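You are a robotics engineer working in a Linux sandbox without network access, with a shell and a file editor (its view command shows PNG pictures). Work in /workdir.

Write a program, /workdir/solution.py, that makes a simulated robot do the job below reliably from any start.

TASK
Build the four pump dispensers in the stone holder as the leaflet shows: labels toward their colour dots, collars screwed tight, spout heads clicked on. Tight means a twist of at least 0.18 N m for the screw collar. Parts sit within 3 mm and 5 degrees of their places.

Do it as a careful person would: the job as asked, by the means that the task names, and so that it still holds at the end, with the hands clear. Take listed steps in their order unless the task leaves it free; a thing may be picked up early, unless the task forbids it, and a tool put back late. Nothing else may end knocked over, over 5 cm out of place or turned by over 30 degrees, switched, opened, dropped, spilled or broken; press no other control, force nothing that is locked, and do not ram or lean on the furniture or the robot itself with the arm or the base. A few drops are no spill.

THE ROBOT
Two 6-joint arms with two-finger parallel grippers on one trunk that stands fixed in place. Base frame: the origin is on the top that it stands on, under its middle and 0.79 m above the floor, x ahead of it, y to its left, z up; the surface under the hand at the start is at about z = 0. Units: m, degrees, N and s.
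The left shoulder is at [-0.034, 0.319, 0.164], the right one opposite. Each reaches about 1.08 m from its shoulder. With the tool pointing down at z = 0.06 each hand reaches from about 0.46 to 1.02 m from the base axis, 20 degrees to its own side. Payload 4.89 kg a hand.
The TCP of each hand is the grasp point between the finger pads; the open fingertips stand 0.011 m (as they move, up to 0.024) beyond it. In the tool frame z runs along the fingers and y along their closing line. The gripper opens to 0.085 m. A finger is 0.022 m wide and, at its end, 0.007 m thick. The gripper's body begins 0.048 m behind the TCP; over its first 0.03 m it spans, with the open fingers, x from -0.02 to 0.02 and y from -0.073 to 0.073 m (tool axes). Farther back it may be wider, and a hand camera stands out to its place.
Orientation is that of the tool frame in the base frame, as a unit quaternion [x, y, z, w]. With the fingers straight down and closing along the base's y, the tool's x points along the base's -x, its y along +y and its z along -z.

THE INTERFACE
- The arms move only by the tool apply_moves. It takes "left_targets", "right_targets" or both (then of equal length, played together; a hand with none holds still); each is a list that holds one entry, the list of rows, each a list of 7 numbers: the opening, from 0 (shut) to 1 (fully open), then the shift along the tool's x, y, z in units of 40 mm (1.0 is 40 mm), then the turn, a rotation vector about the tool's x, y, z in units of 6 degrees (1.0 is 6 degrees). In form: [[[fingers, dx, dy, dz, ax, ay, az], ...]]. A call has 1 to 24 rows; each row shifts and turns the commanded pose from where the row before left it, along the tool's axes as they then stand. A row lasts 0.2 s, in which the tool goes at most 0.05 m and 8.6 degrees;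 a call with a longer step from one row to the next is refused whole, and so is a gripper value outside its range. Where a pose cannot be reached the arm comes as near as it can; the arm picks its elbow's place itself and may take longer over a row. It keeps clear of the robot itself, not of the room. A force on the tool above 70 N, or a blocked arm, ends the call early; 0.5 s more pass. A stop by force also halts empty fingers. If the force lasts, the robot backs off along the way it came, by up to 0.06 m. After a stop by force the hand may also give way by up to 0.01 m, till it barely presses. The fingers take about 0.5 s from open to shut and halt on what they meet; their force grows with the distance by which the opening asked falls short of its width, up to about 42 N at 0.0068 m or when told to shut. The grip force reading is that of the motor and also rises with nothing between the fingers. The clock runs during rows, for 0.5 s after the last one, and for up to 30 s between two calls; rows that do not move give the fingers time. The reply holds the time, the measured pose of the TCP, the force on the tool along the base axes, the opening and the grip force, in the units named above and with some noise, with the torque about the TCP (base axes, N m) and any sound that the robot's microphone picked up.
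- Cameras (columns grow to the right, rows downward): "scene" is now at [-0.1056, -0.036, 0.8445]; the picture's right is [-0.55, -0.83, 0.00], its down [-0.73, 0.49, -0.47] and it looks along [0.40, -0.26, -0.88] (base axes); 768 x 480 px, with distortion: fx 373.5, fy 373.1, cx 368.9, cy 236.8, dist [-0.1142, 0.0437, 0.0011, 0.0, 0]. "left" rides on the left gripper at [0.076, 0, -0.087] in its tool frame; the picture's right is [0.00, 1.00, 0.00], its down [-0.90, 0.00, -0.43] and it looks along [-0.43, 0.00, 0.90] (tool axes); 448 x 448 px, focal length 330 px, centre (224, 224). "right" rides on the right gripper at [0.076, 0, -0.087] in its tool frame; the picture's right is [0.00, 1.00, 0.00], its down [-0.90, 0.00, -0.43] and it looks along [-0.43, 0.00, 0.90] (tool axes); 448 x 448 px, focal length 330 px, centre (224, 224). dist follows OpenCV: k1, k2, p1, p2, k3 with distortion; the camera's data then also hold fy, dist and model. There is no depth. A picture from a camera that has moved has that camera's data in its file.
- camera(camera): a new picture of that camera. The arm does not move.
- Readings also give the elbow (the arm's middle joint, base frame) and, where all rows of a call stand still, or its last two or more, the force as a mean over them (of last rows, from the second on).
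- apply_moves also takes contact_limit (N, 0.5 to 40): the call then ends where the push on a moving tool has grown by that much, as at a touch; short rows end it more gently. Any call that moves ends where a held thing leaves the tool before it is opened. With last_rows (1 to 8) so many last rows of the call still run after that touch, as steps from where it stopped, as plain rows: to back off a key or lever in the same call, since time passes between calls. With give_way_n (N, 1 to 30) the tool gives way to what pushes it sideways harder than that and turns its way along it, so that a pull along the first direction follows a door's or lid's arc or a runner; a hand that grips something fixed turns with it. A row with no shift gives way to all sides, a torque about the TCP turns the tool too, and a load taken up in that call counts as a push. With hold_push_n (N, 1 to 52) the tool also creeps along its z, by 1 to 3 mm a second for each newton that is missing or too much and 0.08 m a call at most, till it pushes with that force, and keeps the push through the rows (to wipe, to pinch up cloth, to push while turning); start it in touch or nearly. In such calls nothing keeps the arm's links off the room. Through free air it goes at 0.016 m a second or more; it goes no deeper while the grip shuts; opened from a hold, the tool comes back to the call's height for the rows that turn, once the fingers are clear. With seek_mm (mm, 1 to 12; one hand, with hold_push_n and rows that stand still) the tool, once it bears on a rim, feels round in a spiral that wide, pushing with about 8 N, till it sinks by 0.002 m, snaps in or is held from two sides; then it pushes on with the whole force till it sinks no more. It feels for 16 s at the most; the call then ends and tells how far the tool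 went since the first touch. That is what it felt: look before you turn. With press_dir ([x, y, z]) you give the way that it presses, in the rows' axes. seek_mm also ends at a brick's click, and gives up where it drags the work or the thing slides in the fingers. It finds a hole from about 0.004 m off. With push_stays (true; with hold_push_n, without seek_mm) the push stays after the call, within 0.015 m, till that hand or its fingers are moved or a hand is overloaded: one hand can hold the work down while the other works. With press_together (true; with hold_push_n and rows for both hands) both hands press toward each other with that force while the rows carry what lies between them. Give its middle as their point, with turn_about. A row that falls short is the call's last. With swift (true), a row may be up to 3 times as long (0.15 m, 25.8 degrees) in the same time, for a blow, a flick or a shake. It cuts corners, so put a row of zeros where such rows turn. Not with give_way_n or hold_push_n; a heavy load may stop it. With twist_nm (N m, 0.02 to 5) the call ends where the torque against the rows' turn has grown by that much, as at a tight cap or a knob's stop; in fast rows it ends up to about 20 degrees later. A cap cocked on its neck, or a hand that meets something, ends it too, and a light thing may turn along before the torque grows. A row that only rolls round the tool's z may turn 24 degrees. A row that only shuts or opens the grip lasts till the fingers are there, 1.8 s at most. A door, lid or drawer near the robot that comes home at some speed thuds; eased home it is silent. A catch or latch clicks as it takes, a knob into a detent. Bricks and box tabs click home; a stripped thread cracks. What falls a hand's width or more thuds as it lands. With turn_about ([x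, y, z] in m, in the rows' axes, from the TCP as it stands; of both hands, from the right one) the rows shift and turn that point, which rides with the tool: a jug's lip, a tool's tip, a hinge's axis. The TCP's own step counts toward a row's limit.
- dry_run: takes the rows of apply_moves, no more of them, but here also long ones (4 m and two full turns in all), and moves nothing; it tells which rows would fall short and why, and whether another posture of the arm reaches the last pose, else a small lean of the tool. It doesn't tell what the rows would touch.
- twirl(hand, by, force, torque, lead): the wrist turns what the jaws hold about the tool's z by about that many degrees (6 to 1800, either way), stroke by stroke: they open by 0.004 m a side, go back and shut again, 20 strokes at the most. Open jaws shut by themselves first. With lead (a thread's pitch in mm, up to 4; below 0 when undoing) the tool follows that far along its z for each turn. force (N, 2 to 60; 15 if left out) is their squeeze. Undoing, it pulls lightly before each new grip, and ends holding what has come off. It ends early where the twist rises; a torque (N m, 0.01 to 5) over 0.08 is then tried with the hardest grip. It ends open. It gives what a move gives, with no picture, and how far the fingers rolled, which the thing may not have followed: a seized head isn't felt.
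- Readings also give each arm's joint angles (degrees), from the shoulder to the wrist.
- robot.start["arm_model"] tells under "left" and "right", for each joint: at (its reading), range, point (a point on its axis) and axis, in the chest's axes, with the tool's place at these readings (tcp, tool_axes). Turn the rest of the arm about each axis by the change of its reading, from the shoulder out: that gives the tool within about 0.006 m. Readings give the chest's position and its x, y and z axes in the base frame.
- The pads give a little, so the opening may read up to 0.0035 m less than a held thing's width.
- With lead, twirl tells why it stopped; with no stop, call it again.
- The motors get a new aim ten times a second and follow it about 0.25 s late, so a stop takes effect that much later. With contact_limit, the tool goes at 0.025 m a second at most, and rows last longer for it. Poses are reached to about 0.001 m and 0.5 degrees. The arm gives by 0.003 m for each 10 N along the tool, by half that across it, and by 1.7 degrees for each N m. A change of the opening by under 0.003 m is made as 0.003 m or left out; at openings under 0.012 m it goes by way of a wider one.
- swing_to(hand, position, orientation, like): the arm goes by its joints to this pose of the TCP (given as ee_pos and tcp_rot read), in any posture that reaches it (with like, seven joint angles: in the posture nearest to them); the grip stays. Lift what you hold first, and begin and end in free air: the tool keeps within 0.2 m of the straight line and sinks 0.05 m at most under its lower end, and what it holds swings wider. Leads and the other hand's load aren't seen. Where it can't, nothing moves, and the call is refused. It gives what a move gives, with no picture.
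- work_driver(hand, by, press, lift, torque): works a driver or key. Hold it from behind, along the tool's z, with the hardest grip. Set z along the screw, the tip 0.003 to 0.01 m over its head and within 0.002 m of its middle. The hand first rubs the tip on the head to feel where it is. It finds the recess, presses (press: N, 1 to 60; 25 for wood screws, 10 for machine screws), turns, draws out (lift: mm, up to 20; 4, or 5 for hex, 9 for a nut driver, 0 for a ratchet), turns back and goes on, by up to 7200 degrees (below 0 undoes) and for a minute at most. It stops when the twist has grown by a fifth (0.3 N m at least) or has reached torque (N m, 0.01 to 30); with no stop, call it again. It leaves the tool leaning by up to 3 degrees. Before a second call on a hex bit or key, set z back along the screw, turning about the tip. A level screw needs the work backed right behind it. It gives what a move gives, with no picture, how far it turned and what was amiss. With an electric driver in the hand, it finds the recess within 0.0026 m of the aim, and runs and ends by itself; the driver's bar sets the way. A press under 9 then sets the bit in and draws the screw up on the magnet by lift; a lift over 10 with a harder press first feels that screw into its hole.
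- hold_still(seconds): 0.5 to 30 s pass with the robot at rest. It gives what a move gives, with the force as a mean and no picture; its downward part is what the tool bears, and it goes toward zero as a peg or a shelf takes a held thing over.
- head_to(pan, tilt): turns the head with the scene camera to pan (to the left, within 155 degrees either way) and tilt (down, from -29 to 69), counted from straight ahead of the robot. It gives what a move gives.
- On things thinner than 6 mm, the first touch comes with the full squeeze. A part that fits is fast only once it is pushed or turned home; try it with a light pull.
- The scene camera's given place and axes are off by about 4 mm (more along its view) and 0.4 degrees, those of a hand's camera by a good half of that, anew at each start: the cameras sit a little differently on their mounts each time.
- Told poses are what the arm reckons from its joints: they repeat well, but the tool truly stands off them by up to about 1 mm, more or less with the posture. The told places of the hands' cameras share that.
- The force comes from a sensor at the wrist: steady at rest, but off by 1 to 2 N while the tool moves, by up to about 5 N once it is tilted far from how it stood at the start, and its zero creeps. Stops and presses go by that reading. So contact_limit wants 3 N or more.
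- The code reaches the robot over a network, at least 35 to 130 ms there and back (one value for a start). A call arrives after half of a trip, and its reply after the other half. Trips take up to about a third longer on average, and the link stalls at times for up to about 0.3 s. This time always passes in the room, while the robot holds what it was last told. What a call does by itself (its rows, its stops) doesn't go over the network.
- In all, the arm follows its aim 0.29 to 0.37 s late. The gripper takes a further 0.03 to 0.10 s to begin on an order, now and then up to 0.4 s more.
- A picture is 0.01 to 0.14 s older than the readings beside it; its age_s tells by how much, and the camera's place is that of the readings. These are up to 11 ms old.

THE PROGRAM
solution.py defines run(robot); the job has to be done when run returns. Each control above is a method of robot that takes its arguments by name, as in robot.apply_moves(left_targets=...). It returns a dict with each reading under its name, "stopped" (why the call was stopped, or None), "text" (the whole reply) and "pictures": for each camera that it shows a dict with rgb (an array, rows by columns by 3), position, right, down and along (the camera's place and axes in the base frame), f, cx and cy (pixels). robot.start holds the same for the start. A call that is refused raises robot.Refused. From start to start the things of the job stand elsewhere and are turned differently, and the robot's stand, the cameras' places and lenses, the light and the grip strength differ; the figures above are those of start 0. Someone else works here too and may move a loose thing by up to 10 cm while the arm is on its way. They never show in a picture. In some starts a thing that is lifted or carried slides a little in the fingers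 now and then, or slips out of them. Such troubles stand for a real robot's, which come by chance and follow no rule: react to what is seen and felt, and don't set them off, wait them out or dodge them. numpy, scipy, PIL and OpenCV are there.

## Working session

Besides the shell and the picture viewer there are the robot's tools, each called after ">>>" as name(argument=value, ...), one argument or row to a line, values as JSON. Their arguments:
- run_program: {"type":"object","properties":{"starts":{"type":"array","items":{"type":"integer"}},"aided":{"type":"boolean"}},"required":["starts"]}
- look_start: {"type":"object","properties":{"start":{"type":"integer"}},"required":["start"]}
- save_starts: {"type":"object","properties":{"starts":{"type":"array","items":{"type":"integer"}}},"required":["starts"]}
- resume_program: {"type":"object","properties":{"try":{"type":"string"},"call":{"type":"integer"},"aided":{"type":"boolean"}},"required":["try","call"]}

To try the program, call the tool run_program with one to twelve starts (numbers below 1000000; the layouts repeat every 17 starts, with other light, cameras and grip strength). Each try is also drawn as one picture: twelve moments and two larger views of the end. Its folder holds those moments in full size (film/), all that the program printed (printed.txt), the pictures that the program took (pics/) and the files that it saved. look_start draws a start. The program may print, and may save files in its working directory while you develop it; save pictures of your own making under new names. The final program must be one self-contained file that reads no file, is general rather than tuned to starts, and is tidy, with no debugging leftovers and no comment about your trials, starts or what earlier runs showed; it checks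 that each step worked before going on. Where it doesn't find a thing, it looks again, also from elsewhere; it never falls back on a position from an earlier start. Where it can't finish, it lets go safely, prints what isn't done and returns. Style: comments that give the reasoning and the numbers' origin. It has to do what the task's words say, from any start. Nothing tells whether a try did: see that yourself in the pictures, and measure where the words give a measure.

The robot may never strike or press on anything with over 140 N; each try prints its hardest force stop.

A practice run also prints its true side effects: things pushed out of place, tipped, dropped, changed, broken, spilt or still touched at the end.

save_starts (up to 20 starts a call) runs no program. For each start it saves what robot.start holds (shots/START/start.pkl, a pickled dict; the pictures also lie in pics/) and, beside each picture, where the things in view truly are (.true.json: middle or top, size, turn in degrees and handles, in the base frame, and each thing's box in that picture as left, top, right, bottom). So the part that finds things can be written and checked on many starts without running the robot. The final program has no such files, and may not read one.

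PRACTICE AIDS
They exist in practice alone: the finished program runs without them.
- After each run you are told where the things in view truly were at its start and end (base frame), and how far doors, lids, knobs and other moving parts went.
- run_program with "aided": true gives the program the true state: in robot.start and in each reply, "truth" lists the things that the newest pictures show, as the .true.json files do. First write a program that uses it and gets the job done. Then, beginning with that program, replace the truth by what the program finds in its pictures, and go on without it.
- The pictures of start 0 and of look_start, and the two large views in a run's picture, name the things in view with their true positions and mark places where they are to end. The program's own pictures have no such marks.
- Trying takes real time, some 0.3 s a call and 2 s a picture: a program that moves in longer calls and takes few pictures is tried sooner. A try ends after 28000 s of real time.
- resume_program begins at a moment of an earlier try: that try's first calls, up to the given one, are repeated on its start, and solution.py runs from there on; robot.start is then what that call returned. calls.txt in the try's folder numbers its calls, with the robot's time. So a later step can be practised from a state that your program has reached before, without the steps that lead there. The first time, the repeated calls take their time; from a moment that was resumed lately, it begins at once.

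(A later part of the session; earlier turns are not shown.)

```bash
cd /workdir && cat src/e_job.py
```

```text
# ---------------------------------------------------------------------------------------------
# What stands where, and which hand can take it where.
# ---------------------------------------------------------------------------------------------
HOVER_LOOSE, HOVER_FITTED = 0.128, 0.160   # heights for a carried part: over the rack, over the heads
HEADINGS, LEANS = np.arange(0.0, 360, 10), np.array([0.0, 15, 25, 35, 45])
ANY_LEANS = np.append([-25, -15, -8, 8], LEANS)   # for fallen parts; below 0 the camera's side goes down
# A quarter turn of a part on the bench takes the tool from one of these leans to the other.
# They leave the camera and the wrist equally far, about 0.025 m, over the bench.
TURNING_LEANS = (50.0, -40.0)


def pad_reach(axes, direction):
    """How far the pads, 22 mm wide, stand out in a direction from where they pinch."""
    return 0.006 * (axes[..., 2] @ direction) + 0.011 * abs(axes[..., 0] @ direction)


def grips(thing):
    """The headings and leans at which a part may be taken, and what each costs."""
    small, other_way = thing.kind in SMALL, []   # the other way, a part can be moved but not stood up
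    if thing.lying:   # across its axis, or by its ends
        sides, other_way = [0.0, 180], [90.0, 270] * small
    elif thing.kind in ROUND:
        sides = HEADINGS
    elif thing.kind == "bottle":   # by two opposite sides
        sides = np.arange(0.0, 360, 90)
    elif not thing.inverted:   # across its spout, or nearly so
        sides = np.add.outer([90.0, 270], [-24, -12, 0, 12, 24]).ravel()
    else:   # with its spout on the bench, it is free all round
        sides, other_way = [90.0, 270], np.add.outer([0.0, 180], [-40, -20, 0, 20, 40]).ravel()
    leans = ANY_LEANS if thing.fallen else LEANS if thing.kind in ROUND else LEANS[:3]
    sides, leans = grid(np.append(sides, other_way), leans)
    headings = thing.direction + sides
    costs = 0.6 * abs(wrap(sides, 90)) * (thing.kind == "head") + 150 * np.isin(sides, other_way)
    for barred in thing.barred:
        costs = costs + 200 * (abs(wrap(headings - barred, 180)) < 35)
    return headings, leans, costs


def grip_pose(thing, heading, lean):
    """The tool's pose on a part that rests."""
    axes, axis, low = pointing(heading, lean), thing.axes[:, 2], GRIP[thing.kind][2]
    lowest = thing.floor + pad_reach(axes, -UP)   # with the pads' tips on its floor
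    if not thing.lying:
        low += 0.005 * (thing.kind == "head" and thing.inverted)   # over its spout
        pinch = thing.middle + np.multiply.outer(lowest + low - thing.middle[2], axis / axis[2])
    else:   # a pump by its boss, a head short of its spout, the others in their middle
        along = {"pump": low + pad_reach(axes, -axis), "head": 0.012 - pad_reach(axes, axis)}.get(
            thing.kind, np.full(np.shape(lowest), HEIGHT[thing.kind] / 2))
        pinch = thing.p + np.multiply.outer(along, axis)
        pinch[..., 2] = np.maximum(pinch[..., 2], lowest + 0.003)
    return pinch - pinch_depth(thing.kind) * axes[..., 2], axes


def by_ends(load):
    return abs(load.axes[1, 2]) > 0.7


def gripped(load):
    """A part in the tool's frame, once the fingers have centred it and laid it flat against the pads."""
    across = load.axes[1] * ([0, 0, 1] if by_ends(load) else [1, 1, 0])   # the closing line in the part's frame
    if load.kind == "bottle":
        across = across * (abs(across) == abs(across).max())
    load = load.turned(Rotation.align_vectors([0, 1, 0], load.axes @ unit(across))[0].as_matrix())
    return load.turned(shift=-load.middle * [0, 1, 0])


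def can_tip(load, axes):
    """Whether a quarter turn about the closing line brings a load nearer to standing. A head that
    is held along its spout can only be laid on its top: the spout would be in the fingers' way."""
    thing = load.carried_by(0, axes)
    along_spout = load.kind == "head" and abs(load.axes[1, 1]) > 0.7
    return not by_ends(load) and (thing.lying or (thing.inverted and not along_spout))


def holding(load, goal):
    """The tool's pose that puts its load where the goal is."""
    axes = goal.axes @ load.axes.T
    return goal.p - axes @ load.p, axes


def heading_of(axes):
    return bearing(np.cross(UP, axes[..., 1]))


def hover_rise(thing):
    """How far a part has to be lifted from its place before it can travel."""
    return max((HOVER_LOOSE if thing.pocket is None and thing.floor < 0.03 else HOVER_FITTED) - thing.floor, 0.03)


def hover(hand, thing, p, axes):
    return inverse(hand, p + hover_rise(thing) * UP, axes)


def tool_balls(width, load=None):
    balls = [(*load.at(x, y, z), r) for x, y, z, r in BALLS[load.kind]] if load else []
    return np.vstack([hand_balls(width)] + balls)


def needs_turning(thing):
    """A pump goes into its bottle straight from where it lies; other parts are stood up first."""
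    return thing.fallen and thing.kind != "pump"


class Plan:
    """Which hand takes which part with which grip, and where it puts it."""

    def __init__(self, cost, hand, thing, heading, lean, goal):
        self.cost, self.hand, self.thing, self.heading, self.lean, self.goal = cost, hand, thing, heading, lean, goal
        self.aim = thing.seen_from(*grip_pose(thing, heading, lean))   # the part between the open fingers
        self.load = gripped(self.aim)

    @property
    def grip(self):
        """The tool's pose on the part, as that was last measured."""
        return holding(self.aim, self.thing)


class Bench:
    def __init__(self, robot):
        self.robot = robot
        self.arms = {hand: Arm(robot, hand) for hand in OTHER}
        self.room = Room(robot.start["pictures"]["scene"]["position"], self.arms)
        self.hand = "left"                    # the one that is out; the other one is parked
        self.holder, self.rack, self.dots = None, None, None
        self.strip = None                     # from y to y: between rack and bottles nothing foreign lies
        self.loose = []                       # parts that are still to be fitted
        self.built = [{} for _ in POCKET_X]   # the parts in each pocket, by kind
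        self.tight = [False] * len(POCKET_X)

    def things(self, but=None):
        fitted = [part for parts in self.built for part in parts.values()]
        return [t for t in self.loose + fitted + [self.holder, self.rack] if t not in (None, but)]

    def blocks(self, but=None):
        """All that is known to be in the way, but for a part and what it goes onto."""
        spared = lambda t: t is but or (but is not None and but.pocket is not None and t.pocket == but.pocket)
        return [b for thing in self.things() if not spared(thing) for b in thing.blocks()]

    def home(self, kind, pocket):
        """A part as it is to end."""
        part = Thing(kind, self.holder.at(POCKET_X[pocket], 0, POCKET_FLOOR + HOME[kind]), self.holder.yaw)
        part.pocket, part.faced = pocket, True
        return part

    def open_pockets(self, kind):
        """The pockets that are ready for this kind of part. Those near the right arm's base come
        last, as what stands there is in the way of its shoulder."""
        ready = [k for k, parts in enumerate(self.built)
                 if len(parts) == STEPS.index(kind) and (kind != "head" or self.tight[k])]
        return sorted(ready, key=lambda k: -np.linalg.norm((self.home(kind, k).p - SHOULDER)[:2]))

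    def goals(self, kind, pocket):
        """The ways in which a part may go home: a round one turned at will."""
        home = self.home(kind, pocket)
        return [home.turned(turn("z", yaw)) for yaw in range(0, 360 if kind in ROUND else 1, 10)]

    def column_costs(self, hand, thing, p, axes, opening, level=CLUTTER):
        """What it costs to go straight down to each of these poses on a part; infinite where it
        can't be done."""
        rise = hover_rise(thing) * np.array([0, 0.1, 0.25, 0.5, 0.75, 1])
        q = inverse(hand, p[:, None] + rise[:, None] * UP, axes[:, None])
        balls, other, blocks = hand_balls(opening), PARKED[OTHER[hand]], self.blocks(thing)
        if level < CLUTTER:
            blocks += [block((0, y + side), 2, 1, CLUTTER) for y, side in zip(self.strip, (-1, 1))]
        leeway = self.room.leeway(hand, q[:, 0], balls, blocks, other, level)
        ok = leeway > 0
        leeway[ok] = np.minimum(self.room.leeway(hand, q[ok], balls, blocks, other, level).min(-1),
                                self.room.leeway(hand, q[ok, -1], balls, blocks, other) + 0.004)
        # Room for the fingers counts most, then an upright tool, then joints far from their ends.
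        lean = np.degrees(np.arccos(np.clip(-axes[:, 2, 2], -1, 1)))
        strain = np.maximum(abs(q[..., 5]).max(-1) - 140, 0) + np.maximum(30 - q[..., 2].min(-1), 0)
        cost = 2500 * np.maximum(0.008 - leeway, 0) + 0.4 * lean + 0.2 * strain + 0.02 * abs(q[:, 0, 5])
        return np.where(leeway > 0, cost, np.inf)

    def lean_costs(self, hand, thing, leans, headings=HEADINGS):
        """What it costs, for each heading, to hold a part on a free spot with each of these leans."""
        pinch = np.append(thing.middle[:2], thing.floor + 0.015)
        return sum(self.column_costs(hand, thing, pinch - 0.018 * axes[..., 2], axes, GRIP[thing.kind][1], RIM)
                   for axes in (pointing(headings, lean) for lean in leans))

    def turning_room(self, hand, thing):
        """At how many headings this hand can lean far enough to tip a part over where it lies."""
        return min(np.isfinite(self.lean_costs(hand, thing, (0, lean))).sum() for lean in TURNING_LEANS)

    def plans(self, hand, thing, goals):
        """For each grip that this hand can get on the part, the best of the goals: these are the
        part in one place, turned in several ways."""
        width, opening, _ = GRIP[thing.kind]
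        headings, leans, costs = grips(thing)
        costs = costs + self.column_costs(hand, thing, *grip_pose(thing, headings, leans), opening)
        usable = [i for i in np.argsort(costs) if np.isfinite(costs[i])]
        if thing.kind in ROUND and not thing.lying:   # one heading is as good as another for what follows
            usable = {leans[i]: i for i in usable[::-1]}.values()
        plans = []
        for i in usable:
            plan = Plan(costs[i], hand, thing, headings[i], leans[i], thing)
            if goals:
                p, axes = (np.array(values) for values in zip(*(holding(plan.load, goal) for goal in goals)))
                there = self.column_costs(hand, goals[0], p, axes, width + 0.010)
                plan.cost, plan.goal = plan.cost + there.min(), goals[there.argmin()]
            plans += [plan] * int(np.isfinite(plan.cost))
        return plans

    def passable(self, plan):
        """Whether the arm gets to the part, on to its goal, and back to its parking place."""
        hand, thing, empty = plan.hand, plan.thing, hand_balls(Arm.FULL)
        stops = [self.arms[hand].q, hover(hand, thing, *plan.grip),
                 hover(hand, plan.goal, *holding(plan.load, plan.goal)), PARKED[hand]]
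        legs = [(empty, self.blocks()), (tool_balls(GRIP[thing.kind][0], plan.load), self.blocks(thing)),
                (empty, self.blocks(thing) + plan.goal.blocks())]
        return all(self.room.path(hand, a, b, balls, blocks, PARKED[OTHER[hand]]) is not None
                   for a, b, (balls, blocks) in zip(stops, stops[1:], legs))

    def best(self, plans):
        """The cheapest plan that is passable, or None. Changing hands costs extra."""
        plans = sorted(plans, key=lambda plan: plan.cost + 8 * (plan.hand != self.hand))
        for hand in dict.fromkeys(plan.hand for plan in plans):
            for plan in [plan for plan in plans if plan.hand == hand][:8]:
                if self.passable(plan):
                    return plan
        return None

    def choose(self, options, hands=OTHER):
        """The best plan for any of these pairs of a part and its goals, or None."""
        return self.best(plan for thing, goals in options for hand in hands for plan in self.plans(hand, thing, goals))

    def reachable(self, thing):
        return self.choose([(thing, [])]) is not None


# ---------------------------------------------------------------------------------------------
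# Getting about and looking.
# ---------------------------------------------------------------------------------------------
# Where the things of the job are laid out: from the robot's foot to the leaflet, within the hands' reach.
LAID_OUT = (0.07, -0.75), (0.475, 0.33)
ROLLED = (-0.10, -0.85), (0.53, 0.55)   # how far a fallen part may roll and still be got at


class Scout(Bench):
    def __init__(self, robot):
        super().__init__(robot)
        self.cameras = {hand: Camera(arm) for hand, arm in self.arms.items()}

    def leeway(self, arm, q):
        """By how much the arm, with what it holds, would clear everything in these postures."""
        other = self.arms[OTHER[arm.hand]]
        return self.room.leeway(arm.hand, q, tool_balls(arm.width, arm.load), self.blocks(), other.q)

    def travel(self, arm, goal, opening=None):
        """Takes the arm to a posture, over and around everything."""
        for _ in range(3):
            balls = tool_balls(max(arm.width, opening or 0), arm.load)
            path = self.room.path(arm.hand, arm.q, goal, balls, self.blocks(), self.arms[OTHER[arm.hand]].q)
            if path is None:
                raise Trouble(f"the {arm.hand} arm finds no clear way")
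            arm.follow(path, opening)
            if np.linalg.norm(arm.p - forward(arm.hand, goal)[0][7]) < 0.015 and abs(arm.q - goal).max() < 6:
                return
        raise Trouble(f"the {arm.hand} arm did not arrive")

    def park(self, hand):
        if abs(self.arms[hand].q - PARKED[hand]).max() > 6:
            self.travel(self.arms[hand], PARKED[hand])

    def use(self, hand):
        """Parks the other arm and returns this one."""
        self.park(OTHER[hand])
        self.hand = hand
        return self.arms[hand]

    def unfold(self, arm):
        """An arm may start bent over backwards, elbow down. Rows can't bring it out of that."""
        if abs(inverse(arm.hand, arm.p, arm.axes) - arm.q)[:5].max() < 5:
            return
        base, roll = np.clip(arm.q[[0, 5]], -160, 160)
        for shoulder, elbow in ((-24, 80), (-30, 95), (-15, 70), (-24, 54)):
            try:
                return arm.swing(np.array([base, shoulder, elbow, shoulder + elbow, 90, roll]))
            except self.robot.Refused:
                continue
        raise Trouble(f"the {arm.hand} arm can't be brought into its working posture")

    def look_at(self, target, distance, heading=None, pitch=10, aside=0, hands=OTHER):
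        """A picture of the target by the hand that best gets a free sight of it, or None. The camera
        stands off the target by pitch degrees, toward heading or so far aside of it, as nearly as it can."""
        target = np.array(target, float)
        headings, pitches = grid(np.arange(0.0, 360, 15), pitch + np.array([-10.0, 0, 10, 20]))
        axes = pointing(headings, 14 - pitches)   # 14 degrees off the tool's z is clear of the fingers
        eyes = target + distance * apply(turn("z", headings) @ turn("y", pitches), UP)
        screens = [b for t in self.things() if t.depth(target) < -0.003 for b in t.blocks()]
        screens.append(post(SHOULDER, 0.07, 0.23))
        sight = target + np.linspace(0.02 / distance, 1, 40)[:, None, None] * (eyes - target)
        wish = 4 * abs(pitches - pitch) + 500 * (distances(sight, screens).min(0) < 0.008)
        if heading is not None:
            wish += 4 * abs(abs(wrap(headings - heading)) - aside)
        options = []
        for hand in hands:
            q = inverse(hand, eyes - axes @ CAMERA_PLACE, axes)
            free = self.room.leeway(hand, q, hand_balls(Arm.FULL), self.blocks(), PARKED[OTHER[hand]]) > 0.003
            cost = wish + abs(q - self.arms[hand].q) @ [1, 1, 1, 0.5, 0.5, 0.2] + 100 * (hand != self.hand)
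            options += [(cost[i], hand, q[i]) for i in np.flatnonzero(free)]
        options.sort(key=lambda option: option[0])
        for _, hand, q in options[:1] + options[6:7] + [o for o in options if o[1] != options[0][1]][:1]:
            try:
                self.travel(self.use(hand), q, Arm.FULL)
            except Trouble:
                continue
            return self.cameras[hand].take()
        return None

    def look_again(self, target, distance, pitch, aside):
        """A picture of the target from another side than the last one, as a list."""
        return self.look_around([(target, distance, heading_of(self.arms[self.hand].axes), pitch, aside)])

    def look_around(self, views):
        return [picture for picture in (self.look_at(*view) for view in views) if picture]

    def sweep(self, again):
        """Pictures of the whole bench; when again, from other places."""
        random = self.room.random
        if not again:
            return self.look_around([((0.28, y, 0), 0.42, 180, 15, 0, ["left"]) for y in np.linspace(0.17, -0.53, 5)])
        stops = [("left", y) for y in np.linspace(0.2, -0.45, 5)] + [("right", -0.5), ("right", -0.63)]
        return self.look_around([((random.uniform(0.2, 0.36), y, 0), 0.33, random.uniform(0, 360), 10, 0, [hand])
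                                 for hand, y in stops])

    def lacking(self, kind):
        """How many parts of this kind are neither fitted nor found."""
        return sum(kind not in parts for parts in self.built) - sum(t.kind == kind for t in self.loose)

    def survey(self):
        """Finds the holder, the rack and the parts; big things first, as they hide the small ones."""
        for again in (False, True, True):
            pictures = self.sweep(again)
            if self.dots is None:
                found = search(rest_poses("holder"), pictures, [], lattice(*LAID_OUT, 0.006), 0.006, 1)
                self.holder = found[0] if found else None
            for kind in filter(self.lacking, STEPS):
                places = lattice(*LAID_OUT, 0.003)
                self.loose += search(rest_poses(kind), pictures, self.things(), places, 0.003, self.lacking(kind))
                if kind == "pump":
                    self.find_rack()
            for bottle in (t for t in self.loose if not t.faced):
                read_bottle(bottle, pictures, self.things(bottle))
            if self.dots is None and self.holder:
                self.inspect_holder()
            if self.dots is not None and not any(map(self.lacking, STEPS)):
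                break
        if self.dots is None:
            raise Trouble("the holder is not to be found")
        across = [t.p[1] for t in self.things() if t.kind in ("bottle", "pump", "holder")]
        self.strip = min(across), max(across) + 0.02

    def find_rack(self):
        """The rack is a bar, 0.25 m long, in which the pumps hang in a row."""
        pumps = np.array([t.p for t in self.loose if t.kind == "pump"])
        if len(pumps) > 1:
            along = np.linalg.svd(pumps - pumps.mean(0))[2][0]
            self.rack = Thing("rack", pumps.mean(0) * [1, 1, 0], bearing(along))
            self.rack.shape = [(block(AXIS, 0.227 - np.ptp(pumps @ along) / 2, 0.015, 0.048, 0, 0, 0), "")]

    def inspect_holder(self):
        """Measures the holder from near by, and reads its dots."""
        pictures = self.look_around([(self.holder.at(x, 0, HOLDER_TOP), 0.24) for x in (-0.05, 0.05)])
        seen = pictures and measure(self.holder, pictures, self.things(self.holder))
        if seen:
            self.dots, self.holder = read_dots(seen, pictures, self.things(self.holder)), seen

    def check_holder(self):
        """Looks whether the holder is still where it was; if not, all that it holds went with it."""
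        old, others = self.holder, self.loose + [self.rack] * (self.rack is not None)
        for heading in (180, 90):
            pictures = self.look_around([(old.p, 0.36, heading)])
            if not pictures or measure(old, pictures, self.things(old)):
                return
            places = lattice(old.p[:2] - 0.12, old.p[:2] + 0.12, 0.006)
            for new in search(rest_poses("holder"), pictures, others, places, 0.006, 1):
                self.holder = new.turned(turn("z", 180 * (abs(wrap(new.yaw - old.yaw)) > 90)))
                for parts in self.built:
                    for kind, part in parts.items():
                        parts[kind] = part.seen_from(old.p, old.axes).carried_by(self.holder.p, self.holder.axes)
                return

    def find(self, kind, place=None):
        """Looks for a lacking part: around the place where it was lost, from two sides, and then
        everywhere. Tells whether it was found."""
        decoys = []
        if place is not None:
            place = np.append(place[:2], 0)
            first = self.look_around([(place, 0.33)])
            if self.follow_up(kind, first, decoys, False):
                return True
            if self.follow_up(kind, first + self.look_again(place, 0.42, 20, 150), decoys, True):
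                return True
        return self.follow_up(kind, self.sweep(True), decoys, True)

    def follow_up(self, kind, pictures, decoys, perched):
        """Takes a close look at whatever may be the part in these pictures: on the bench, then in
        its place, and with perched, on top of something. Notes where it was fooled."""
        others = self.things()
        bare = [picture.without(others) for picture in pictures]
        step = 0.005 if kind == "bottle" else 0.003

        def leads_on(poses, places, step):
            avoid = self.room.all_fixed()[len(BACKDROP):] + [post(d, 0.015, 1) for d in decoys]
            for guess in search(poses, bare, others, places[distances(places, avoid) > 0], step, 3):
                if self.examine(guess):
                    return True
                decoys.append(guess.middle)
            return False

        if leads_on(rest_poses(kind, fallen=True), lattice(*ROLLED, step), step) or self.fell_home(kind, pictures):
            return True
        if not perched:
            return False
        places = lattice((*LAID_OUT[0], 0.015), (*LAID_OUT[1], 0.14), step + 0.001)
        perches = [b for t in others if t.kind in ("holder", "rack") or t.pocket is not None for b in t.blocks()]
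        return leads_on(any_poses(kind), places[distances(places, perches) < 0.012 + HEIGHT[kind] / 4], step + 0.001)

    def examine(self, guess):
        """Looks at what may be a part from two sides; if it is one, notes how it truly rests."""
        kind, others, middle = guess.kind, self.things(), guess.middle
        pictures = self.look_around([(middle, 0.22, None, 20)]) + self.look_again(middle, 0.22, 20, 110)
        if len(pictures) < 2 or np.linalg.norm(pictures[0].p - pictures[1].p) < 0.035:
            return False
        part = identify(guess, [picture.without(others) for picture in pictures], others)
        if not part or min(picture.share_of(part, others)[0] or 1 for picture in pictures) < SURE[kind]:
            return False
        part.p[2] -= min(part.floor, 0)
        standing = part.upright and measure(rest_poses(kind)[0].moved(part.p, turn("z", part.yaw)), pictures, others)
        self.loose.append(standing if standing and standing.score > part.score - 0.12 else part)
        return True

    def fell_home(self, kind, pictures):
        """Whether a pump or a collar that slipped out over its bottle went into place by itself."""
        for pocket in self.open_pockets(kind) if kind in ROUND else []:
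            part = self.home(kind, pocket)
            part.p += np.append(self.built[pocket]["bottle"].p[:2] - part.p[:2], UNSCREWED * (kind == "collar"))
            if any(measure(part, [picture], self.things()) for picture in pictures):
                for picture in self.look_around([(part.middle + 0.03 * UP, 0.2, self.holder.yaw - 90, 20)]):
                    seen = measure(part, [picture], self.things())
                    if seen and seen.score > 0.6 and has_tones(seen, picture, np.zeros(3)):
                        self.built[pocket][kind] = seen
                        return True
        return False

    def face(self, bottle):
        """Looks at a bottle from its corners, and then straight at its sides, till its label is found."""
        pictures = []
        for side in (45, 225, 135, 315, 0, 90, 180, 270):
            pictures += self.look_around([(bottle.middle, 0.26, bottle.yaw + side, 35)])
            seen = pictures and measure(bottle, pictures, self.things(bottle))
            if not seen:
                break
            bottle.p, bottle.axes = seen.p, seen.axes
            read_bottle(bottle, pictures, self.things(bottle))
            if bottle.faced:
                return
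        self.loose.remove(bottle)
        raise Missing(bottle, "a bottle's label is not to be seen")

    def free_spots(self):
        """Places in the strip where a picture shows the bench or a tray's floor plain and bare;
        those farthest from everything first."""
        middle = 0.6 * self.strip[1] + 0.4 * self.strip[0]
        picture = self.look_at((0.28, middle, 0), 0.40, 180)
        if picture is None:
            return []
        x, y = grid(np.arange(0.16, 0.42, 0.015), np.arange(*self.strip, 0.015))
        spots = np.column_stack([x, y, np.full(len(x), TRAY / 2)])
        at = picture.pixels(spots[:, None] + np.column_stack(grid(*[np.linspace(-0.03, 0.03, 21)] * 2, [0])))
        edgy = np.where(picture.free[at], picture.edge_maps(1).max(0)[at] > 0.5, 1).mean(1)
        room = distances(spots, self.blocks())
        chosen = []
        for i in np.argsort(edgy - np.minimum(room, 0.1)):
            if edgy[i] < 0.05 and room[i] > 0.045 and all(np.linalg.norm(spots[i] - s) > 0.035 for s in chosen):
                chosen.append(spots[i])
        return chosen
```

```bash
cd /workdir && sed -n 1,270p src/f_steps.py
```

```text
# ---------------------------------------------------------------------------------------------
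# The work itself.
# ---------------------------------------------------------------------------------------------
# For each part: how far over its place it first meets what it goes onto (m), the push (N) at which
# it has arrived, and how far over its place it may then be. A collar stops on the thread 8.5 mm
# up, or at 14 mm on the pump's flange, from where it drops when let go. A head stops 8.5 mm up
# before it clicks; at 12.5 mm it has missed the stem.
FITTING = {"bottle": (0.022, 8, 0.004), "pump": (0.070, 5, 0.003),
           "collar": (0.044, 4, 0.0155), "head": (0.0125, 4, 0.0105)}
PITCH = 3      # of the thread, mm
TWIST = 0.3    # N m: well over the 0.18 asked, as the wrist reads it to about 0.05
TRIES = 14     # for the four parts of one kind


class Job(Scout):
    def __init__(self, robot):
        super().__init__(robot)
        self.origin = None   # where the part in hand was taken from

    # ----- taking and setting down -----
    def pick(self, plan):
        arm, thing = self.use(plan.hand), plan.thing
        self.travel(arm, hover(arm.hand, thing, *plan.grip), Arm.FULL)
        pictures = []
        for gap in (0.018, 0.004):   # from the fingertips down to its top
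            pictures.append(self.cameras[arm.hand].take())
            seen = measure(thing, pictures, self.things(thing))
            if seen:
                thing.p, thing.axes = seen.p, seen.axes
            elif len(pictures) > 1:   # from higher up, something may have hidden it
                self.loose.remove(thing)
                raise Missing(thing, f"a {thing.kind} is not where it was")
            heading = heading_of(plan.grip[1])
            if abs(wrap(heading - plan.heading)) > 25:   # the plan's way down no longer holds
                raise Trouble(f"a {thing.kind} has been turned")
            p, axes = grip_pose(thing, heading, plan.lean)
            pinch = p[2] + pinch_depth(thing.kind) * axes[2, 2]
            depth = thing.top - (pinch - pad_reach(axes, -UP))
            arm.approach(p + (depth + gap) * UP, axes, GRIP[thing.kind][1])
        if arm.feel(p, axes, 5):   # a finger is on a tray's rim: a higher grip will do if the pads get 4.5 mm
            arm.line(arm.p + 0.0015 * UP, axes)
            if thing.top - (pinch + arm.p[2] - p[2] + 0.006 / axes[2, 2]) < 0.0045:
                thing.barred += (heading_of(axes),)
                raise Trouble(f"the fingers met something beside a {thing.kind}")
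        self.loose.remove(thing)
        self.origin = thing
        self.close_on(arm, thing)
        arm.line(arm.p + hover_rise(thing) * UP, axes, step=0.02)

    def close_on(self, arm, thing):
        width, opening, _ = GRIP[thing.kind]
        load = gripped(thing.seen_from(arm.p, arm.axes))
        if abs(arm.grip(0) - (HEIGHT[thing.kind] if by_ends(load) else width)) > 0.003:
            arm.grip(opening)
            raise Missing(thing, f"the fingers did not close on a {thing.kind}")
        arm.load = load
        arm.load.shape, arm.load.barred = SHAPES[thing.kind], ()
        arm.load = in_hand(arm.load, self.cameras[arm.hand].take(), False) or arm.load

    def let_go(self, arm, gap=0.010):
        """Opens the fingers by that much, and gives the part as it stays behind."""
        thing, arm.load = arm.load.carried_by(arm.p, arm.axes), None
        arm.grip(GRIP[thing.kind][0] + gap)
        return thing

    def touch_down(self, arm, goal):
        """Carries the load to a place on the bench and lowers it till it stands; it may hang lower
        in the fingers than it was taken."""
        p, axes = holding(arm.load, goal)
        self.travel(arm, hover(arm.hand, goal, p, axes))
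        arm.line(np.append(p[:2], arm.p[2]), axes)
        if not arm.feel(np.append(p[:2], arm.p[2] - arm.load.carried_by(arm.p, axes).floor - 0.012), axes, 4):
            raise Trouble(f"a {goal.kind} finds nothing to stand on")

    def set_down(self, arm, goal, turning=False):
        """Puts the load on the bench; with turning, on its foot if this grip allows it."""
        self.touch_down(arm, goal)
        while turning and can_tip(arm.load, arm.axes):
            self.quarter_turn(arm)
        thing = self.let_go(arm)
        arm.line(arm.p + hover_rise(thing) * UP)
        if not thing.fallen:
            self.loose.append(thing)
        elif not self.examine(thing):
            raise Missing(thing, f"a {thing.kind} did not stay where it was put")

    def quarter_turn(self, arm):
        """Tips the load over onto its next face: the hand takes it leaning one way and puts it down
        leaning the other, each at a heading where there is room for that."""
        thing, heading = arm.load.carried_by(arm.p, arm.axes), heading_of(arm.axes)
        ahead = turn("z", heading)[:, 0]
        if thing.inverted:   # a head goes onto its back, with the spout in the air
            face = thing.axes[:, 1] if thing.kind == "head" else ahead
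        else:
            face = thing.axes[:, 2] * (1 if thing.kind == "head" and abs(thing.axes[2, 1]) < 0.7 else -1)
        way = 1 if face @ ahead > 0 else -1
        first, second = TURNING_LEANS[::way]
        if not np.isfinite(self.lean_costs(arm.hand, thing, [first], np.array([heading]))[0]):
            self.regrip(arm, 0, way)
            self.swing_load(arm, 0, first)
        self.regrip(arm, first, way)
        self.swing_load(arm, second, 0)

    def regrip(self, arm, lean, way):
        """Takes a new grip on a load that is to be tipped forward (way 1) or back (-1). While the
        hand swings, the part lies between the loosened fingers, so that it can't roll off."""
        thing, heading = self.let_go(arm, 0.004), heading_of(arm.axes)
        axes, tipped = pointing(heading, lean), thing.turned(pointing(heading, -90 * way) @ pointing(heading).T)
        # The pads stay 3 mm inside the face that is down now and the one that will be.
        pinch = thing.middle
        for direction, pose in ((-UP, thing), (way * turn("z", heading)[:, 0], tipped)):
            pinch = pinch - direction * max(0.003 + pad_reach(axes, direction) - (pose.middle[2] - pose.floor), 0)
        if thing.kind == "head" and thing.axes[2, 1] < -0.7 and arm.axes[:, 2] @ thing.axes[:, 2] > 0.3:
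            # On its back it rolls till its spout leans out of the gap, where a swinging finger's
            # edge would topple it. So the pads first slide over the whole spout.
            arm.line(arm.p + 0.014 * thing.axes[:, 2])
        arm.line(pinch - pinch_depth(thing.kind) * axes[:, 2], axes)
        self.close_on(arm, thing)

    def swing_load(self, arm, lean, later):
        """Lifts the load and puts it back on its spot with this lean of the tool, at a heading that
        also leaves room for a later one."""
        thing = arm.load.carried_by(arm.p, arm.axes)
        costs = self.lean_costs(arm.hand, thing, (lean, later)) + 0.02 * abs(wrap(HEADINGS - heading_of(arm.axes)))
        if not np.isfinite(costs).any():
            raise Trouble(f"there is no room to turn a {thing.kind} over")
        goal = thing.turned(pointing(HEADINGS[costs.argmin()], lean) @ arm.axes.T)
        goal.p[2] += thing.floor - goal.floor
        self.origin = thing
        arm.line(arm.p + hover_rise(thing) * UP, step=0.02)
        self.touch_down(arm, goal)

    def way_out(self, thing):
        """The shift by 0.04 m that takes a part best away from everything."""
        body, shifts = np.array([thing.at(*ball[:3]) for ball in BALLS[thing.kind]]), 0.04 * turn("z", HEADINGS)[..., 0]
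        blocks = self.blocks(thing) + self.room.all_fixed()
        return shifts[sum(distances(body + t * shifts[:, None], blocks).min(-1) for t in (0.25, 0.5, 1)).argmax()]

    def drag(self, thing):
        """Gets a part out from where no proper grip is to be had, and looks for it again. A small one
        is pinched anyhow, 8 mm off the pads' middle; a long one is drawn along by the shut fingers
        pressing on its top. Tells whether a hand got at it."""
        shift, small = self.way_out(thing), thing.kind in SMALL
        if small:
            opening, tips = 0.066, np.append((thing.middle + 0.2 * shift)[:2], thing.floor + 0.003)
        else:
            opening, tips = 0, thing.corners[thing.corners[:, 2] > thing.top - 0.001].mean(0)
        axes = pointing(*grid(np.arange(0.0, 360, 5), ANY_LEANS))
        p = tips - fingertip(0) * axes[..., 2] + np.outer(0.011 * abs(axes[:, 2, 0]), UP)
        options = []
        for hand in self.arms:
            costs = self.column_costs(hand, thing, p, axes, opening)
            for share in (0.3, 0.6, 1):   # of the way out; the more the better
                costs = np.maximum(costs, self.column_costs(hand, thing, p + share * shift, axes, opening))
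                options.append((costs.min() - 100 * share, hand, costs.argmin(), share))
        cost, hand, i, share = min(options)
        if not np.isfinite(cost):
            return False
        arm, p, axes, shift = self.use(hand), p[i], axes[i], share * shift
        self.travel(arm, hover(hand, thing, p, axes), opening)
        arm.approach(p + (thing.top - tips[2] + 0.006) * UP, axes)
        if small:
            arm.feel(p, axes, 4)
            arm.grip(0)
            for step in (RIM * UP, shift, -(RIM + TRAY) * UP):
                arm.feel(arm.p + step, axes, 5)
            arm.grip(opening)
        elif arm.feel(p - 0.005 * UP, axes, 3):   # 1.5 mm deeper, the arm's give keeps about 5 N on it
            arm.feel(arm.p + shift - 0.0015 * UP, axes, 12)
        arm.line(arm.p + hover_rise(thing) * UP)
        self.loose.remove(thing)
        self.find(thing.kind, thing.middle + shift)
        return True

    # ----- fitting -----
    def peek(self, arm, p, axes, seat, rank):
        """A picture from near this pose, with the load moved out of the line of sight to the seat;
        with rank, from the next best place."""
        camera, back = self.cameras[arm.hand], np.cross(axes[:, 1], UP)
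        points = p + np.outer([0.035, 0.05, 0.02, 0, -0.03, -0.05], back)
        q = inverse(arm.hand, points, axes)
        free = self.leeway(arm, q) > 0
        free[3] = True   # the plan has seen to that one
        views = [camera.view(point, axes) for point in points]
        shown = [len(view.edges(seat, self.things(seat) + view.hand)[0]) + 1 for view in views]
        order = np.argsort(-(shown * np.linspace(1, 0.7, len(points)) * free))
        self.travel(arm, q[order[rank % free.sum()]])
        return camera.take()

    def remeasure(self, thing, picture):
        """Notes where the picture shows the holder or a fitted part; tells whether it does."""
        seen = measure(thing, [picture], self.things(thing))
        if seen:
            thing.p, thing.axes = seen.p, seen.axes
        return seen is not None

    def line_up(self, arm, goal, rank):
        """Measures the load and its seat in one picture, so that the arm's and the camera's errors
        cancel. Gives the goal as it truly lies."""
        parts = self.built[goal.pocket]
        seat = parts.get("pump") or parts.get("bottle") or self.holder
        p, axes = holding(arm.load, goal)
        picture = self.peek(arm, p + hover_rise(goal) * UP, axes, seat, rank)
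        seen = in_hand(arm.load, picture, True)
        if rank and not seen:   # a failed push may have tipped it between the pads
            raise Trouble(f"a {goal.kind} no longer sits right in the fingers")
        arm.load = seen or arm.load
        picture.hand[1] = arm.load.carried_by(picture.hand[0].p, picture.hand[0].axes)
        if not self.remeasure(seat, picture):
            raise Trouble(f"the place for a {goal.kind} is not to be seen")
        home = self.home(goal.kind, goal.pocket)
        if parts:
            home.p[:2] = seat.p[:2]
        return home.moved(home.p, goal.axes if goal.kind in ROUND else home.axes)

    def place(self, arm, goal, rank):
        entry, force, most = FITTING[goal.kind]
        goal = self.line_up(arm, goal, rank)
        p, axes = holding(arm.load, goal)
        arm.line(p + hover_rise(goal) * UP, axes)
        arm.approach(p + (entry + 0.005) * UP, axes)
        if goal.kind == "head":   # its spout has to point right before it clicks: a last look
            arm.load = in_hand(arm.load, self.cameras[arm.hand].take(), True) or arm.load
            p, axes = holding(arm.load, goal)
            arm.approach(p + (entry + 0.003) * UP, axes)
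        touched = arm.feel(p - 0.007 * UP, axes, force)
        caught = lambda: most < arm.p[2] - p[2] < entry + 0.003 and goal.kind != "pump"   # a tube would bend
        if caught():   # on a chamfer, which has shifted the hand: push on from where it is now
            touched = arm.feel(np.append(arm.p[:2], p[2] - 0.009), axes, 2 * force)
        if caught():   # on a rim
            arm.seek(10)
        if not touched or arm.p[2] - p[2] > most:
            raise Trouble(f"a {goal.kind} does not go in")
        if goal.kind == "head":
            self.click_on(arm, goal)
        self.let_go(arm)
        goal.p[2] += UNSCREWED * (goal.kind == "collar")
        self.built[goal.pocket][goal.kind] = goal
        arm.line(p + hover_rise(goal) * UP, axes)
        if not self.sight(goal):
            del self.built[goal.pocket][goal.kind]
            raise Missing(goal, f"a {goal.kind} did not stay in its place")

    def click_on(self, arm, goal):
        """Pushes a head down its stem till it snaps. The arm gives by 3 mm for each 10 N."""
        for force in (17, 25, 30):
            if "snap" not in arm.reply["text"]:
                p, axes = holding(arm.load, goal)
                arm.feel(np.append(arm.p[:2], p[2] - 0.0005 * force), axes, force)
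            if "snap" in arm.reply["text"]:
                return
            arm.load = in_hand(arm.load, self.cameras[arm.hand].take(), True) or arm.load   # the pads may slide instead
            if arm.load.carried_by(arm.p, arm.axes).p[2] < goal.p[2] + 0.002:
                return
        raise Trouble("a head does not click on")

    def sight(self, part):
        """Whether a fitted part is to be seen in its place, from where the hand is or from the sides."""
        pictures = (self.look_at(part.middle + 0.03 * UP, 0.22, self.holder.yaw + side, 20) for side in (90, -90))
        return (self.remeasure(part, self.cameras[self.hand].take())
                or any(picture and self.remeasure(part, picture) for picture in pictures))

    def screwing_plan(self, collar):
        """The hand and heading that leave the wrist free to roll by 90 degrees either way."""
        (p, axes), plans = grip_pose(collar, HEADINGS, 0 * HEADINGS), []
        for hand, arm in self.arms.items():
            costs, q = self.column_costs(hand, collar, p, axes, GRIP["collar"][1]), hover(hand, collar, p, axes)
            for i in np.flatnonzero(np.isfinite(costs)):
```

```bash
cd /workdir && sed -n 270,521p src/f_steps.py; cat dev/sim.py
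```

```text
            for i in np.flatnonzero(np.isfinite(costs)):
                blocked = [n for n in range(9) if not np.isfinite(costs[i - n - 1] + costs[(i + n + 1) % len(costs)])]
                stroke = min(10 * min(blocked, default=9), JOINT_MAX[5] - abs(q[i, 5]))
                cost = 2 * (90 - stroke) + 0.05 * abs(q[i] - arm.q).sum() + 20 * (hand != self.hand)
                plans.append(Plan(cost, hand, collar, HEADINGS[i], 0.0, collar))
        return self.best(plans)

    def tighten(self, pocket):
        collar = self.built[pocket]["collar"]
        plan = self.screwing_plan(collar)
        if plan is None:
            raise Trouble("no hand gets at a collar to screw it")
        arm, home, pump = self.use(plan.hand), self.home("collar", pocket), self.built[pocket]["pump"]
        self.travel(arm, hover(arm.hand, collar, *plan.grip), GRIP["collar"][1])
        if not self.remeasure(pump, self.cameras[arm.hand].take()):
            self.check_holder()
            raise Trouble("a bottle is not to be seen where it was")
        collar.p[:2] = pump.p[:2]
        p, axes = grip_pose(collar, plan.heading, 0.0)
        arm.approach(p, axes)
        # The fingers follow the thread down: three turns, and one to spare so that the twist ends it.
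        lowest, resists = p[2] - (collar.p[2] - home.p[2]) - PITCH / 1000, False
        for _ in range(3):   # a twirl gives up after about a minute
            if not resists and arm.p[2] > lowest + 0.0003:
                arm.twirl(by=360 * 1000 * (arm.p[2] - lowest) / PITCH, force=15, torque=TWIST, lead=PITCH)
                resists = "rose to the torque" in arm.reply["text"]
        collar.p[2] = self.gauge(arm, collar, axes)
        self.tight[pocket] = resists and collar.p[2] < home.p[2] + 0.0025
        if resists and not self.tight[pocket]:   # cocked on its thread: off with it, for a new start
            arm.grip(GRIP["collar"][1])
            arm.approach(*grip_pose(collar, plan.heading, 0.0))
            arm.twirl(by=-360 * 1000 * max(home.p[2] + UNSCREWED - collar.p[2], 0.001) / PITCH, force=30, lead=-PITCH)
            arm.grip(GRIP["collar"][1])
            collar.p[2] = home.p[2] + UNSCREWED
        arm.line(np.append(arm.p[:2], p[2] + hover_rise(collar)))
        if not self.tight[pocket]:
            raise Trouble("a collar is not screwed home yet")

    def gauge(self, arm, collar, axes):
        """The height of a collar's foot, from a touch on its top to both sides of the pump's boss."""
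        opening = 0.021
        p = collar.p + (HEIGHT["collar"] + fingertip(opening)) * UP
        arm.line(p + 0.008 * UP, axes)
        arm.grip(opening)
        if not arm.feel(p - (UNSCREWED + 0.006) * UP, axes, 4):
            raise Trouble("a collar is not to be felt on its bottle")
        height = collar.p[2] + arm.p[2] - p[2]
        arm.line(arm.p + 0.005 * UP, axes)
        return height

    def straighten(self, head):
        """Turns a head that is clicked on till its spout points to the front."""
        plan = self.choose([(head, [self.home("head", head.pocket)])])
        if plan is None:
            raise Trouble("no hand gets at a head to turn it")
        arm = self.use(plan.hand)
        self.travel(arm, hover(arm.hand, head, *plan.grip), GRIP["head"][1])
        self.remeasure(head, self.cameras[arm.hand].take())
        if head not in self.skewed():
            return
        p, axes = plan.grip
        off = wrap(head.yaw - self.holder.yaw)
        arm.approach(p, axes)
        arm.grip(0)
        # The bottle turns along through its 3 degrees of play; going that far beyond and back centres it again.
        for swing in turn("z", [-off - 3 * np.sign(off), -off]):
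            arm.line(head.p + swing @ (p - head.p), swing @ axes)
        arm.grip(GRIP["head"][1])
        head.axes = self.holder.axes
        arm.line(arm.p + hover_rise(head) * UP)
        self.sight(head)

    # ----- the order of things -----
    def direct_plan(self, parts):
        """A plan that takes one of these parts, all of a kind, straight home; or None."""
        parts = [part for part in parts if not needs_turning(part)]
        if not parts:
            return None
        kind, pockets = parts[0].kind, self.open_pockets(parts[0].kind)
        choices = [(parts, k) for k in pockets]
        if kind == "bottle":   # each to the dot of its colour
            unlike = np.linalg.norm(self.dots[pockets, None] - [part.colour for part in parts], axis=-1)
            choices = [([parts[i]], pockets[k]) for k, i in zip(*linear_sum_assignment(unlike))]
        plans = (self.choose([(part, self.goals(kind, k)) for part in parts]) for parts, k in choices)
        return next(filter(None, plans), None)

    def on_spots(self, thing):
        """For each free spot, the part as it may be put down there, turned in several ways."""
        for spot in self.free_spots()[:12]:
            there = thing.turned(shift=spot - np.append(thing.middle[:2], thing.floor))
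            there.barred = ()
            yield [there.turned(turn("z", yaw)) for yaw in range(0, 360, 15)]

    def turning_plan(self, thing):
        """A plan that takes a fallen part to a free spot with room to stand it up; five headings
        to choose from are plenty."""
        options = [(5 if poses[0].upright else min(self.turning_room(hand, poses[0]), 5), hand, poses)
                   for poses in self.on_spots(thing.levelled()) for hand in self.arms]
        options.sort(key=lambda option: -option[0])
        plans = (self.choose([(thing, poses)], [hand]) for room, hand, poses in options if room)
        return next(filter(None, plans), None)

    def spot_plan(self, thing):
        """A plan that takes a part to a free spot: to be stood up there, or to be taken on from
        there by either hand. An upright pump can't stand anywhere."""
        if (thing.kind == "pump" and thing.upright) or not self.reachable(thing):
            return None
        if needs_turning(thing):
            return self.turning_plan(thing)
        goals = self.goals(thing.kind, (self.open_pockets(thing.kind) or [1])[0])
        onward = lambda pose: self.choose([(pose, goals)])
        for poses in self.on_spots(thing):
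            self.loose.remove(thing)
            poses = poses * bool(onward(poses[0])) if thing.upright else list(filter(onward, poses[::3]))
            self.loose.append(thing)
            plan = poses and self.choose([(thing, poses)])
            if plan:
                return plan
        return None

    def cut_off(self, goal):
        """The parts for later steps that no hand could fetch once this goal stands: the hand needs
        about 0.18 m around a part, and the right arm's shoulder housing 0.23 m around its base."""
        within = lambda p, reach: np.linalg.norm((goal.p - p)[:2]) < reach
        later = STEPS[STEPS.index(goal.kind) + 1:]
        parts = [t for t in self.loose if t.kind in later and (within(t.p, 0.18) or within(SHOULDER, 0.23))]
        self.built[goal.pocket][goal.kind] = goal
        parts = [part for part in parts if not self.reachable(part)]
        del self.built[goal.pocket][goal.kind]
        return parts

    def next_plan(self, kind):
        """Fallen parts come first, as they may lie in the way or roll on."""
        parts = [t for t in self.loose if t.kind == kind]
        for group in ([t for t in parts if t.fallen], [t for t in parts if not t.fallen]):
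            plan = self.direct_plan(group)
            if plan:
                early = (self.spot_plan(part) or self.direct_plan([part]) for part in self.cut_off(plan.goal))
                return next(filter(None, early), plan)
            plan = next(filter(None, map(self.spot_plan, group)), None)
            if plan:
                return plan
        return None

    def fit_one(self, kind):
        """Brings one part home, or at least nearer to it."""
        if not any(t.kind == kind for t in self.loose):
            if self.lacking(kind) and self.find(kind):
                return
            raise Trouble(f"a {kind} is not to be found")
        for bottle in [t for t in self.loose if not t.fallen and not t.faced]:
            self.face(bottle)
        plan = self.next_plan(kind)
        if plan is None:   # a bottle or a pump that stands would only be pulled over
            low = [t for t in self.loose if t.kind == kind and (t.lying or kind in SMALL)]
            if any(self.drag(part) for part in low if not self.reachable(part)):
                return
            raise Trouble(f"no hand gets at a {kind}")
        self.pick(plan)
        arm = self.arms[plan.hand]
        if plan.goal.pocket is None:
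            return self.set_down(arm, plan.goal, needs_turning(plan.thing))
        for rank in range(4):
            try:
                return self.place(arm, plan.goal, rank)
            except Trouble as trouble:
                if arm.load is None or rank == 3:
                    raise
                print(f"Once more: {trouble}.")
                self.withdraw(arm)

    def withdraw(self, arm):
        """Straight up, out of whatever the hand is among."""
        rises = np.arange(0, 0.2, 0.01)
        leeway = self.leeway(arm, inverse(arm.hand, arm.p + np.outer(rises, UP), arm.axes))
        arm.line(arm.p + rises[np.minimum(leeway, 0).argmax()] * UP, step=0.02)

    def recover(self, trouble):
        """Gets the hand clear and empty, and looks for what has gone missing. That may go wrong in its turn."""
        lost = None
        for _ in range(3):
            print(f"Trouble: {trouble}.")
            arm, lost = self.arms[self.hand], getattr(trouble, "thing", lost)
            try:
                if arm.opening == 0 and not arm.load:
                    arm.grip(min(arm.width + 0.010, Arm.FULL))
                self.withdraw(arm)
                if arm.load:
                    self.set_down(arm, self.origin)
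                    self.check_holder()
                if lost and self.lacking(lost.kind):
                    self.find(lost.kind, lost.middle)
                return
            except (Trouble, self.robot.Refused) as further:
                trouble = further
        raise Trouble(f"the hand does not get clear: {trouble}")

    def keep_at(self, step, todo):
        """Runs the step on what is still to do, till nothing is or the tries are used up."""
        failures = 0   # in a row
        for _ in range(TRIES):
            if not todo() or failures == 5:
                break
            try:
                step()
                failures = 0
            except (Trouble, self.robot.Refused) as trouble:
                failures += 1
                self.recover(trouble)

    def untight(self):
        return [k for k, parts in enumerate(self.built) if "collar" in parts and not self.tight[k]]

    def skewed(self):
        """The heads that point over 3 degrees off; 5 are allowed, and the pictures tell it to about 1."""
        heads = [parts["head"] for parts in self.built if "head" in parts]
        return [head for head in heads if abs(wrap(head.yaw - self.holder.yaw)) > 3]

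    def build(self):
        self.park("left")
        self.unfold(self.arms["right"])
        self.survey()
        for kind in STEPS * 2:   # once more for a fallen part that others had hemmed in
            self.keep_at(lambda: self.fit_one(kind), lambda: self.open_pockets(kind))
            self.keep_at(lambda: self.tighten(self.untight()[0]), self.untight)
        self.keep_at(lambda: self.straighten(self.skewed()[0]), self.skewed)

    def finish(self):
        """Lets go of anything still held, parks the hands and says what is not done."""
        for arm in self.arms.values():
            try:
                if arm.load:
                    arm.feel(np.append(arm.p[:2], 0), arm.axes, 4)
                    self.let_go(arm)
                self.withdraw(arm)
                self.park(arm.hand)
            except (Trouble, self.robot.Refused) as trouble:
                print(f"The {arm.hand} arm stays where it is: {trouble}.")
        undone = [f"no {kind} in place {k + 1}"
                  for k, parts in enumerate(self.built) for kind in STEPS if kind not in parts]
        undone += [f"the collar in place {k + 1} is not tight" for k in self.untight()]
        undone += [f"the head in place {head.pocket + 1} is askew" for head in self.skewed()]
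        print(f"Not done: {'; '.join(undone)}." if undone else "All four dispensers are built.")


def run(robot):
    job = Job(robot)
    try:
        job.build()
    except (Trouble, robot.Refused) as trouble:
        print(f"Giving up: {trouble}.")
    job.finish()
import sys; sys.path.insert(0,'/workdir/dev')
from v import *
import v
class FakeRobot:
    start=pickle.load(open('/workdir/shots/12/start.pkl','rb'))
v.Camera=lambda arm: None
def layout(rng):
    dy=rng.choice([0.1,0.05,0,-0.05,-0.1]); T=[]
    while True:
        H=Thing('holder',[rng.uniform(0.245,0.34),rng.uniform(-0.31,-0.155)+dy,0],rng.choice([0,180,90,-90])+rng.normal(0,12))
        pts=np.array([H.at(x,y,0) for x in np.linspace(-.14,.14,9) for y in (-.043,.043)])
        if pts[:,1].min()>-0.40+dy and pts[:,1].max()<-0.06+dy and np.hypot(pts[:,0]-0.06,pts[:,1]+0.42).min()>0.12 and pts[:,0].max()<0.475: break
    for x in (0.206,0.272,0.338,0.404): T.append(Thing('pump',[x,-0.493+dy,0.009]))
    rack=[block((0.305,-0.493+dy),0.125,0.016,0.049)]
    def free(p,r): return distances(np.array([[p[0],p[1],0.01]]),rack+H.blocks()+[b for t in T for b in t.blocks()])[0]>r and np.hypot(p[0]-0.06,p[1]+0.42)>0.125
    def put(kind,f,r,yaw):
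        while True:
            p=f()
            if free(p,r): T.append(Thing(kind,p,yaw)); return
    for x,y in ((0.42,-0.021),(0.42,0.057),(0.343,-0.021),(0.343,0.057)):
        if rng.random()<0.75 and free((x,y+dy),0.04): T.append(Thing('bottle',[x,y+dy,0.006],-90))
        else: put('bottle',lambda:[rng.uniform(.24,.435),rng.uniform(-0.03,0.12)+dy,0.006],0.045,rng.uniform(0,360))
    for i in range(4):
        if rng.random()<0.6: put('collar',lambda:[rng.uniform(.18,.425),-0.435+dy+rng.uniform(-.015,.015),0.006],0.026,0)
        else: put('collar',lambda:[rng.uniform(.14,.435),rng.choice([rng.uniform(-0.59,-0.525),rng.uniform(-0.39,-0.37)],p=[.8,.2])+dy,0.0],0.026,0)
        put('head',lambda:[rng.uniform(.16,.32),rng.uniform(-0.3,0.12)+dy,0.0],0.04,rng.uniform(0,360))
    return H,T
def make(name):
    job=Job(FakeRobot)
    if name.isdigit(): job.holder,job.loose=layout(np.random.default_rng(int(name)))
    else:
        T=[t for t in pickle.load(open('/workdir/tmp/layouts.pkl','rb'))[name]]; T=[thing_of(s) for s in T if s['kind']!='rack']
        job.holder=[t for t in T if t.kind=='holder'][0]; job.loose=[t for t in T if t.kind!='holder']
    job.find_rack()
    for h in job.arms: job.arms[h].q=PARKED[h].copy()
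    job.dots=np.eye(4)
    for t,c in zip([t for t in job.loose if t.kind=='bottle'],np.random.default_rng(1).permutation(4)): t.colour=job.dots[c]; t.faced=True
    across=[t.p[1] for t in job.things() if t.kind in ("bottle","pump","holder")]; job.strip=min(across),max(across)+0.02
    def spots():
        x,y=grid(np.arange(0.16,0.42,0.015),np.arange(*job.strip,0.015)); S=np.column_stack([x,y,0*x+0.003]); room=distances(S,job.blocks()); C=[]
        for i in np.argsort(-np.minimum(room,0.1)):
            if room[i]>0.045 and abs(S[i,1]-(0.6*job.strip[1]+0.4*job.strip[0]))<0.25 and all(np.linalg.norm(S[i]-s)>0.035 for s in C): C.append(S[i])
        return C
    job.free_spots=spots
    out=job.out=[]
    def go(plan):
        if plan.hand!=job.hand: job.arms[job.hand].q=PARKED[job.hand].copy()
        job.hand=plan.hand; job.arms[plan.hand].q=hover(plan.hand,plan.goal,*holding(plan.load,plan.goal))
    def pick(plan):
        job.loose.remove(plan.thing); go(plan); out.append(plan.hand[0].upper()+('%.0f'%plan.lean if plan.lean else ''))
    def place(arm,goal,rank):
        goal.p[2]+=UNSCREWED*(goal.kind=='collar'); job.built[goal.pocket][goal.kind]=goal
    def set_down(arm,goal,turning=False):
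        out[-1]+='(spot %s)'%goal.p[:2]
        job.loose.append(Thing(goal.kind,np.append(goal.middle[:2],0.003),goal.direction) if turning else goal)
    def tighten(k):
        plan=job.screwing_plan(job.built[k]['collar']); job.tight[k]=True; job.built[k]['collar'].p[2]-=UNSCREWED
        if plan: go(plan)
        out.append('s%s%.0f'%(plan.hand[0],plan.cost) if plan else 'FAIL-screw')
    job.pick,job.place,job.set_down,job.tighten=pick,place,set_down,tighten
    return job
def simulate(name):
    job=make(name); t0=time.time()
    near=min(np.hypot(*(job.home('bottle',k).p-SHOULDER)[:2]) for k in range(4))
    for kind in STEPS:
        for n in range(10):
            if not job.open_pockets(kind): break
            try: job.fit_one(kind)
            except Trouble as t:
                job.out.append('FAIL-%s%s'%(kind,[np.round(t.p[:2],2).tolist() for t in job.loose if t.kind==kind]))
                job.loose=[t for t in job.loose if t.kind!=kind]
                for k in job.open_pockets(kind): job.built[k][kind]=job.home(kind,k)
        while job.untight(): job.tighten(job.untight()[0])
        job.out.append('|')
    print(name,'rack %.2f near %.3f'%(job.rack.p[1],near),' '.join(job.out),'%.0fs'%(time.time()-t0),flush=True)
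if __name__=='__main__':
    for s in sys.argv[1:]: simulate(s)
```

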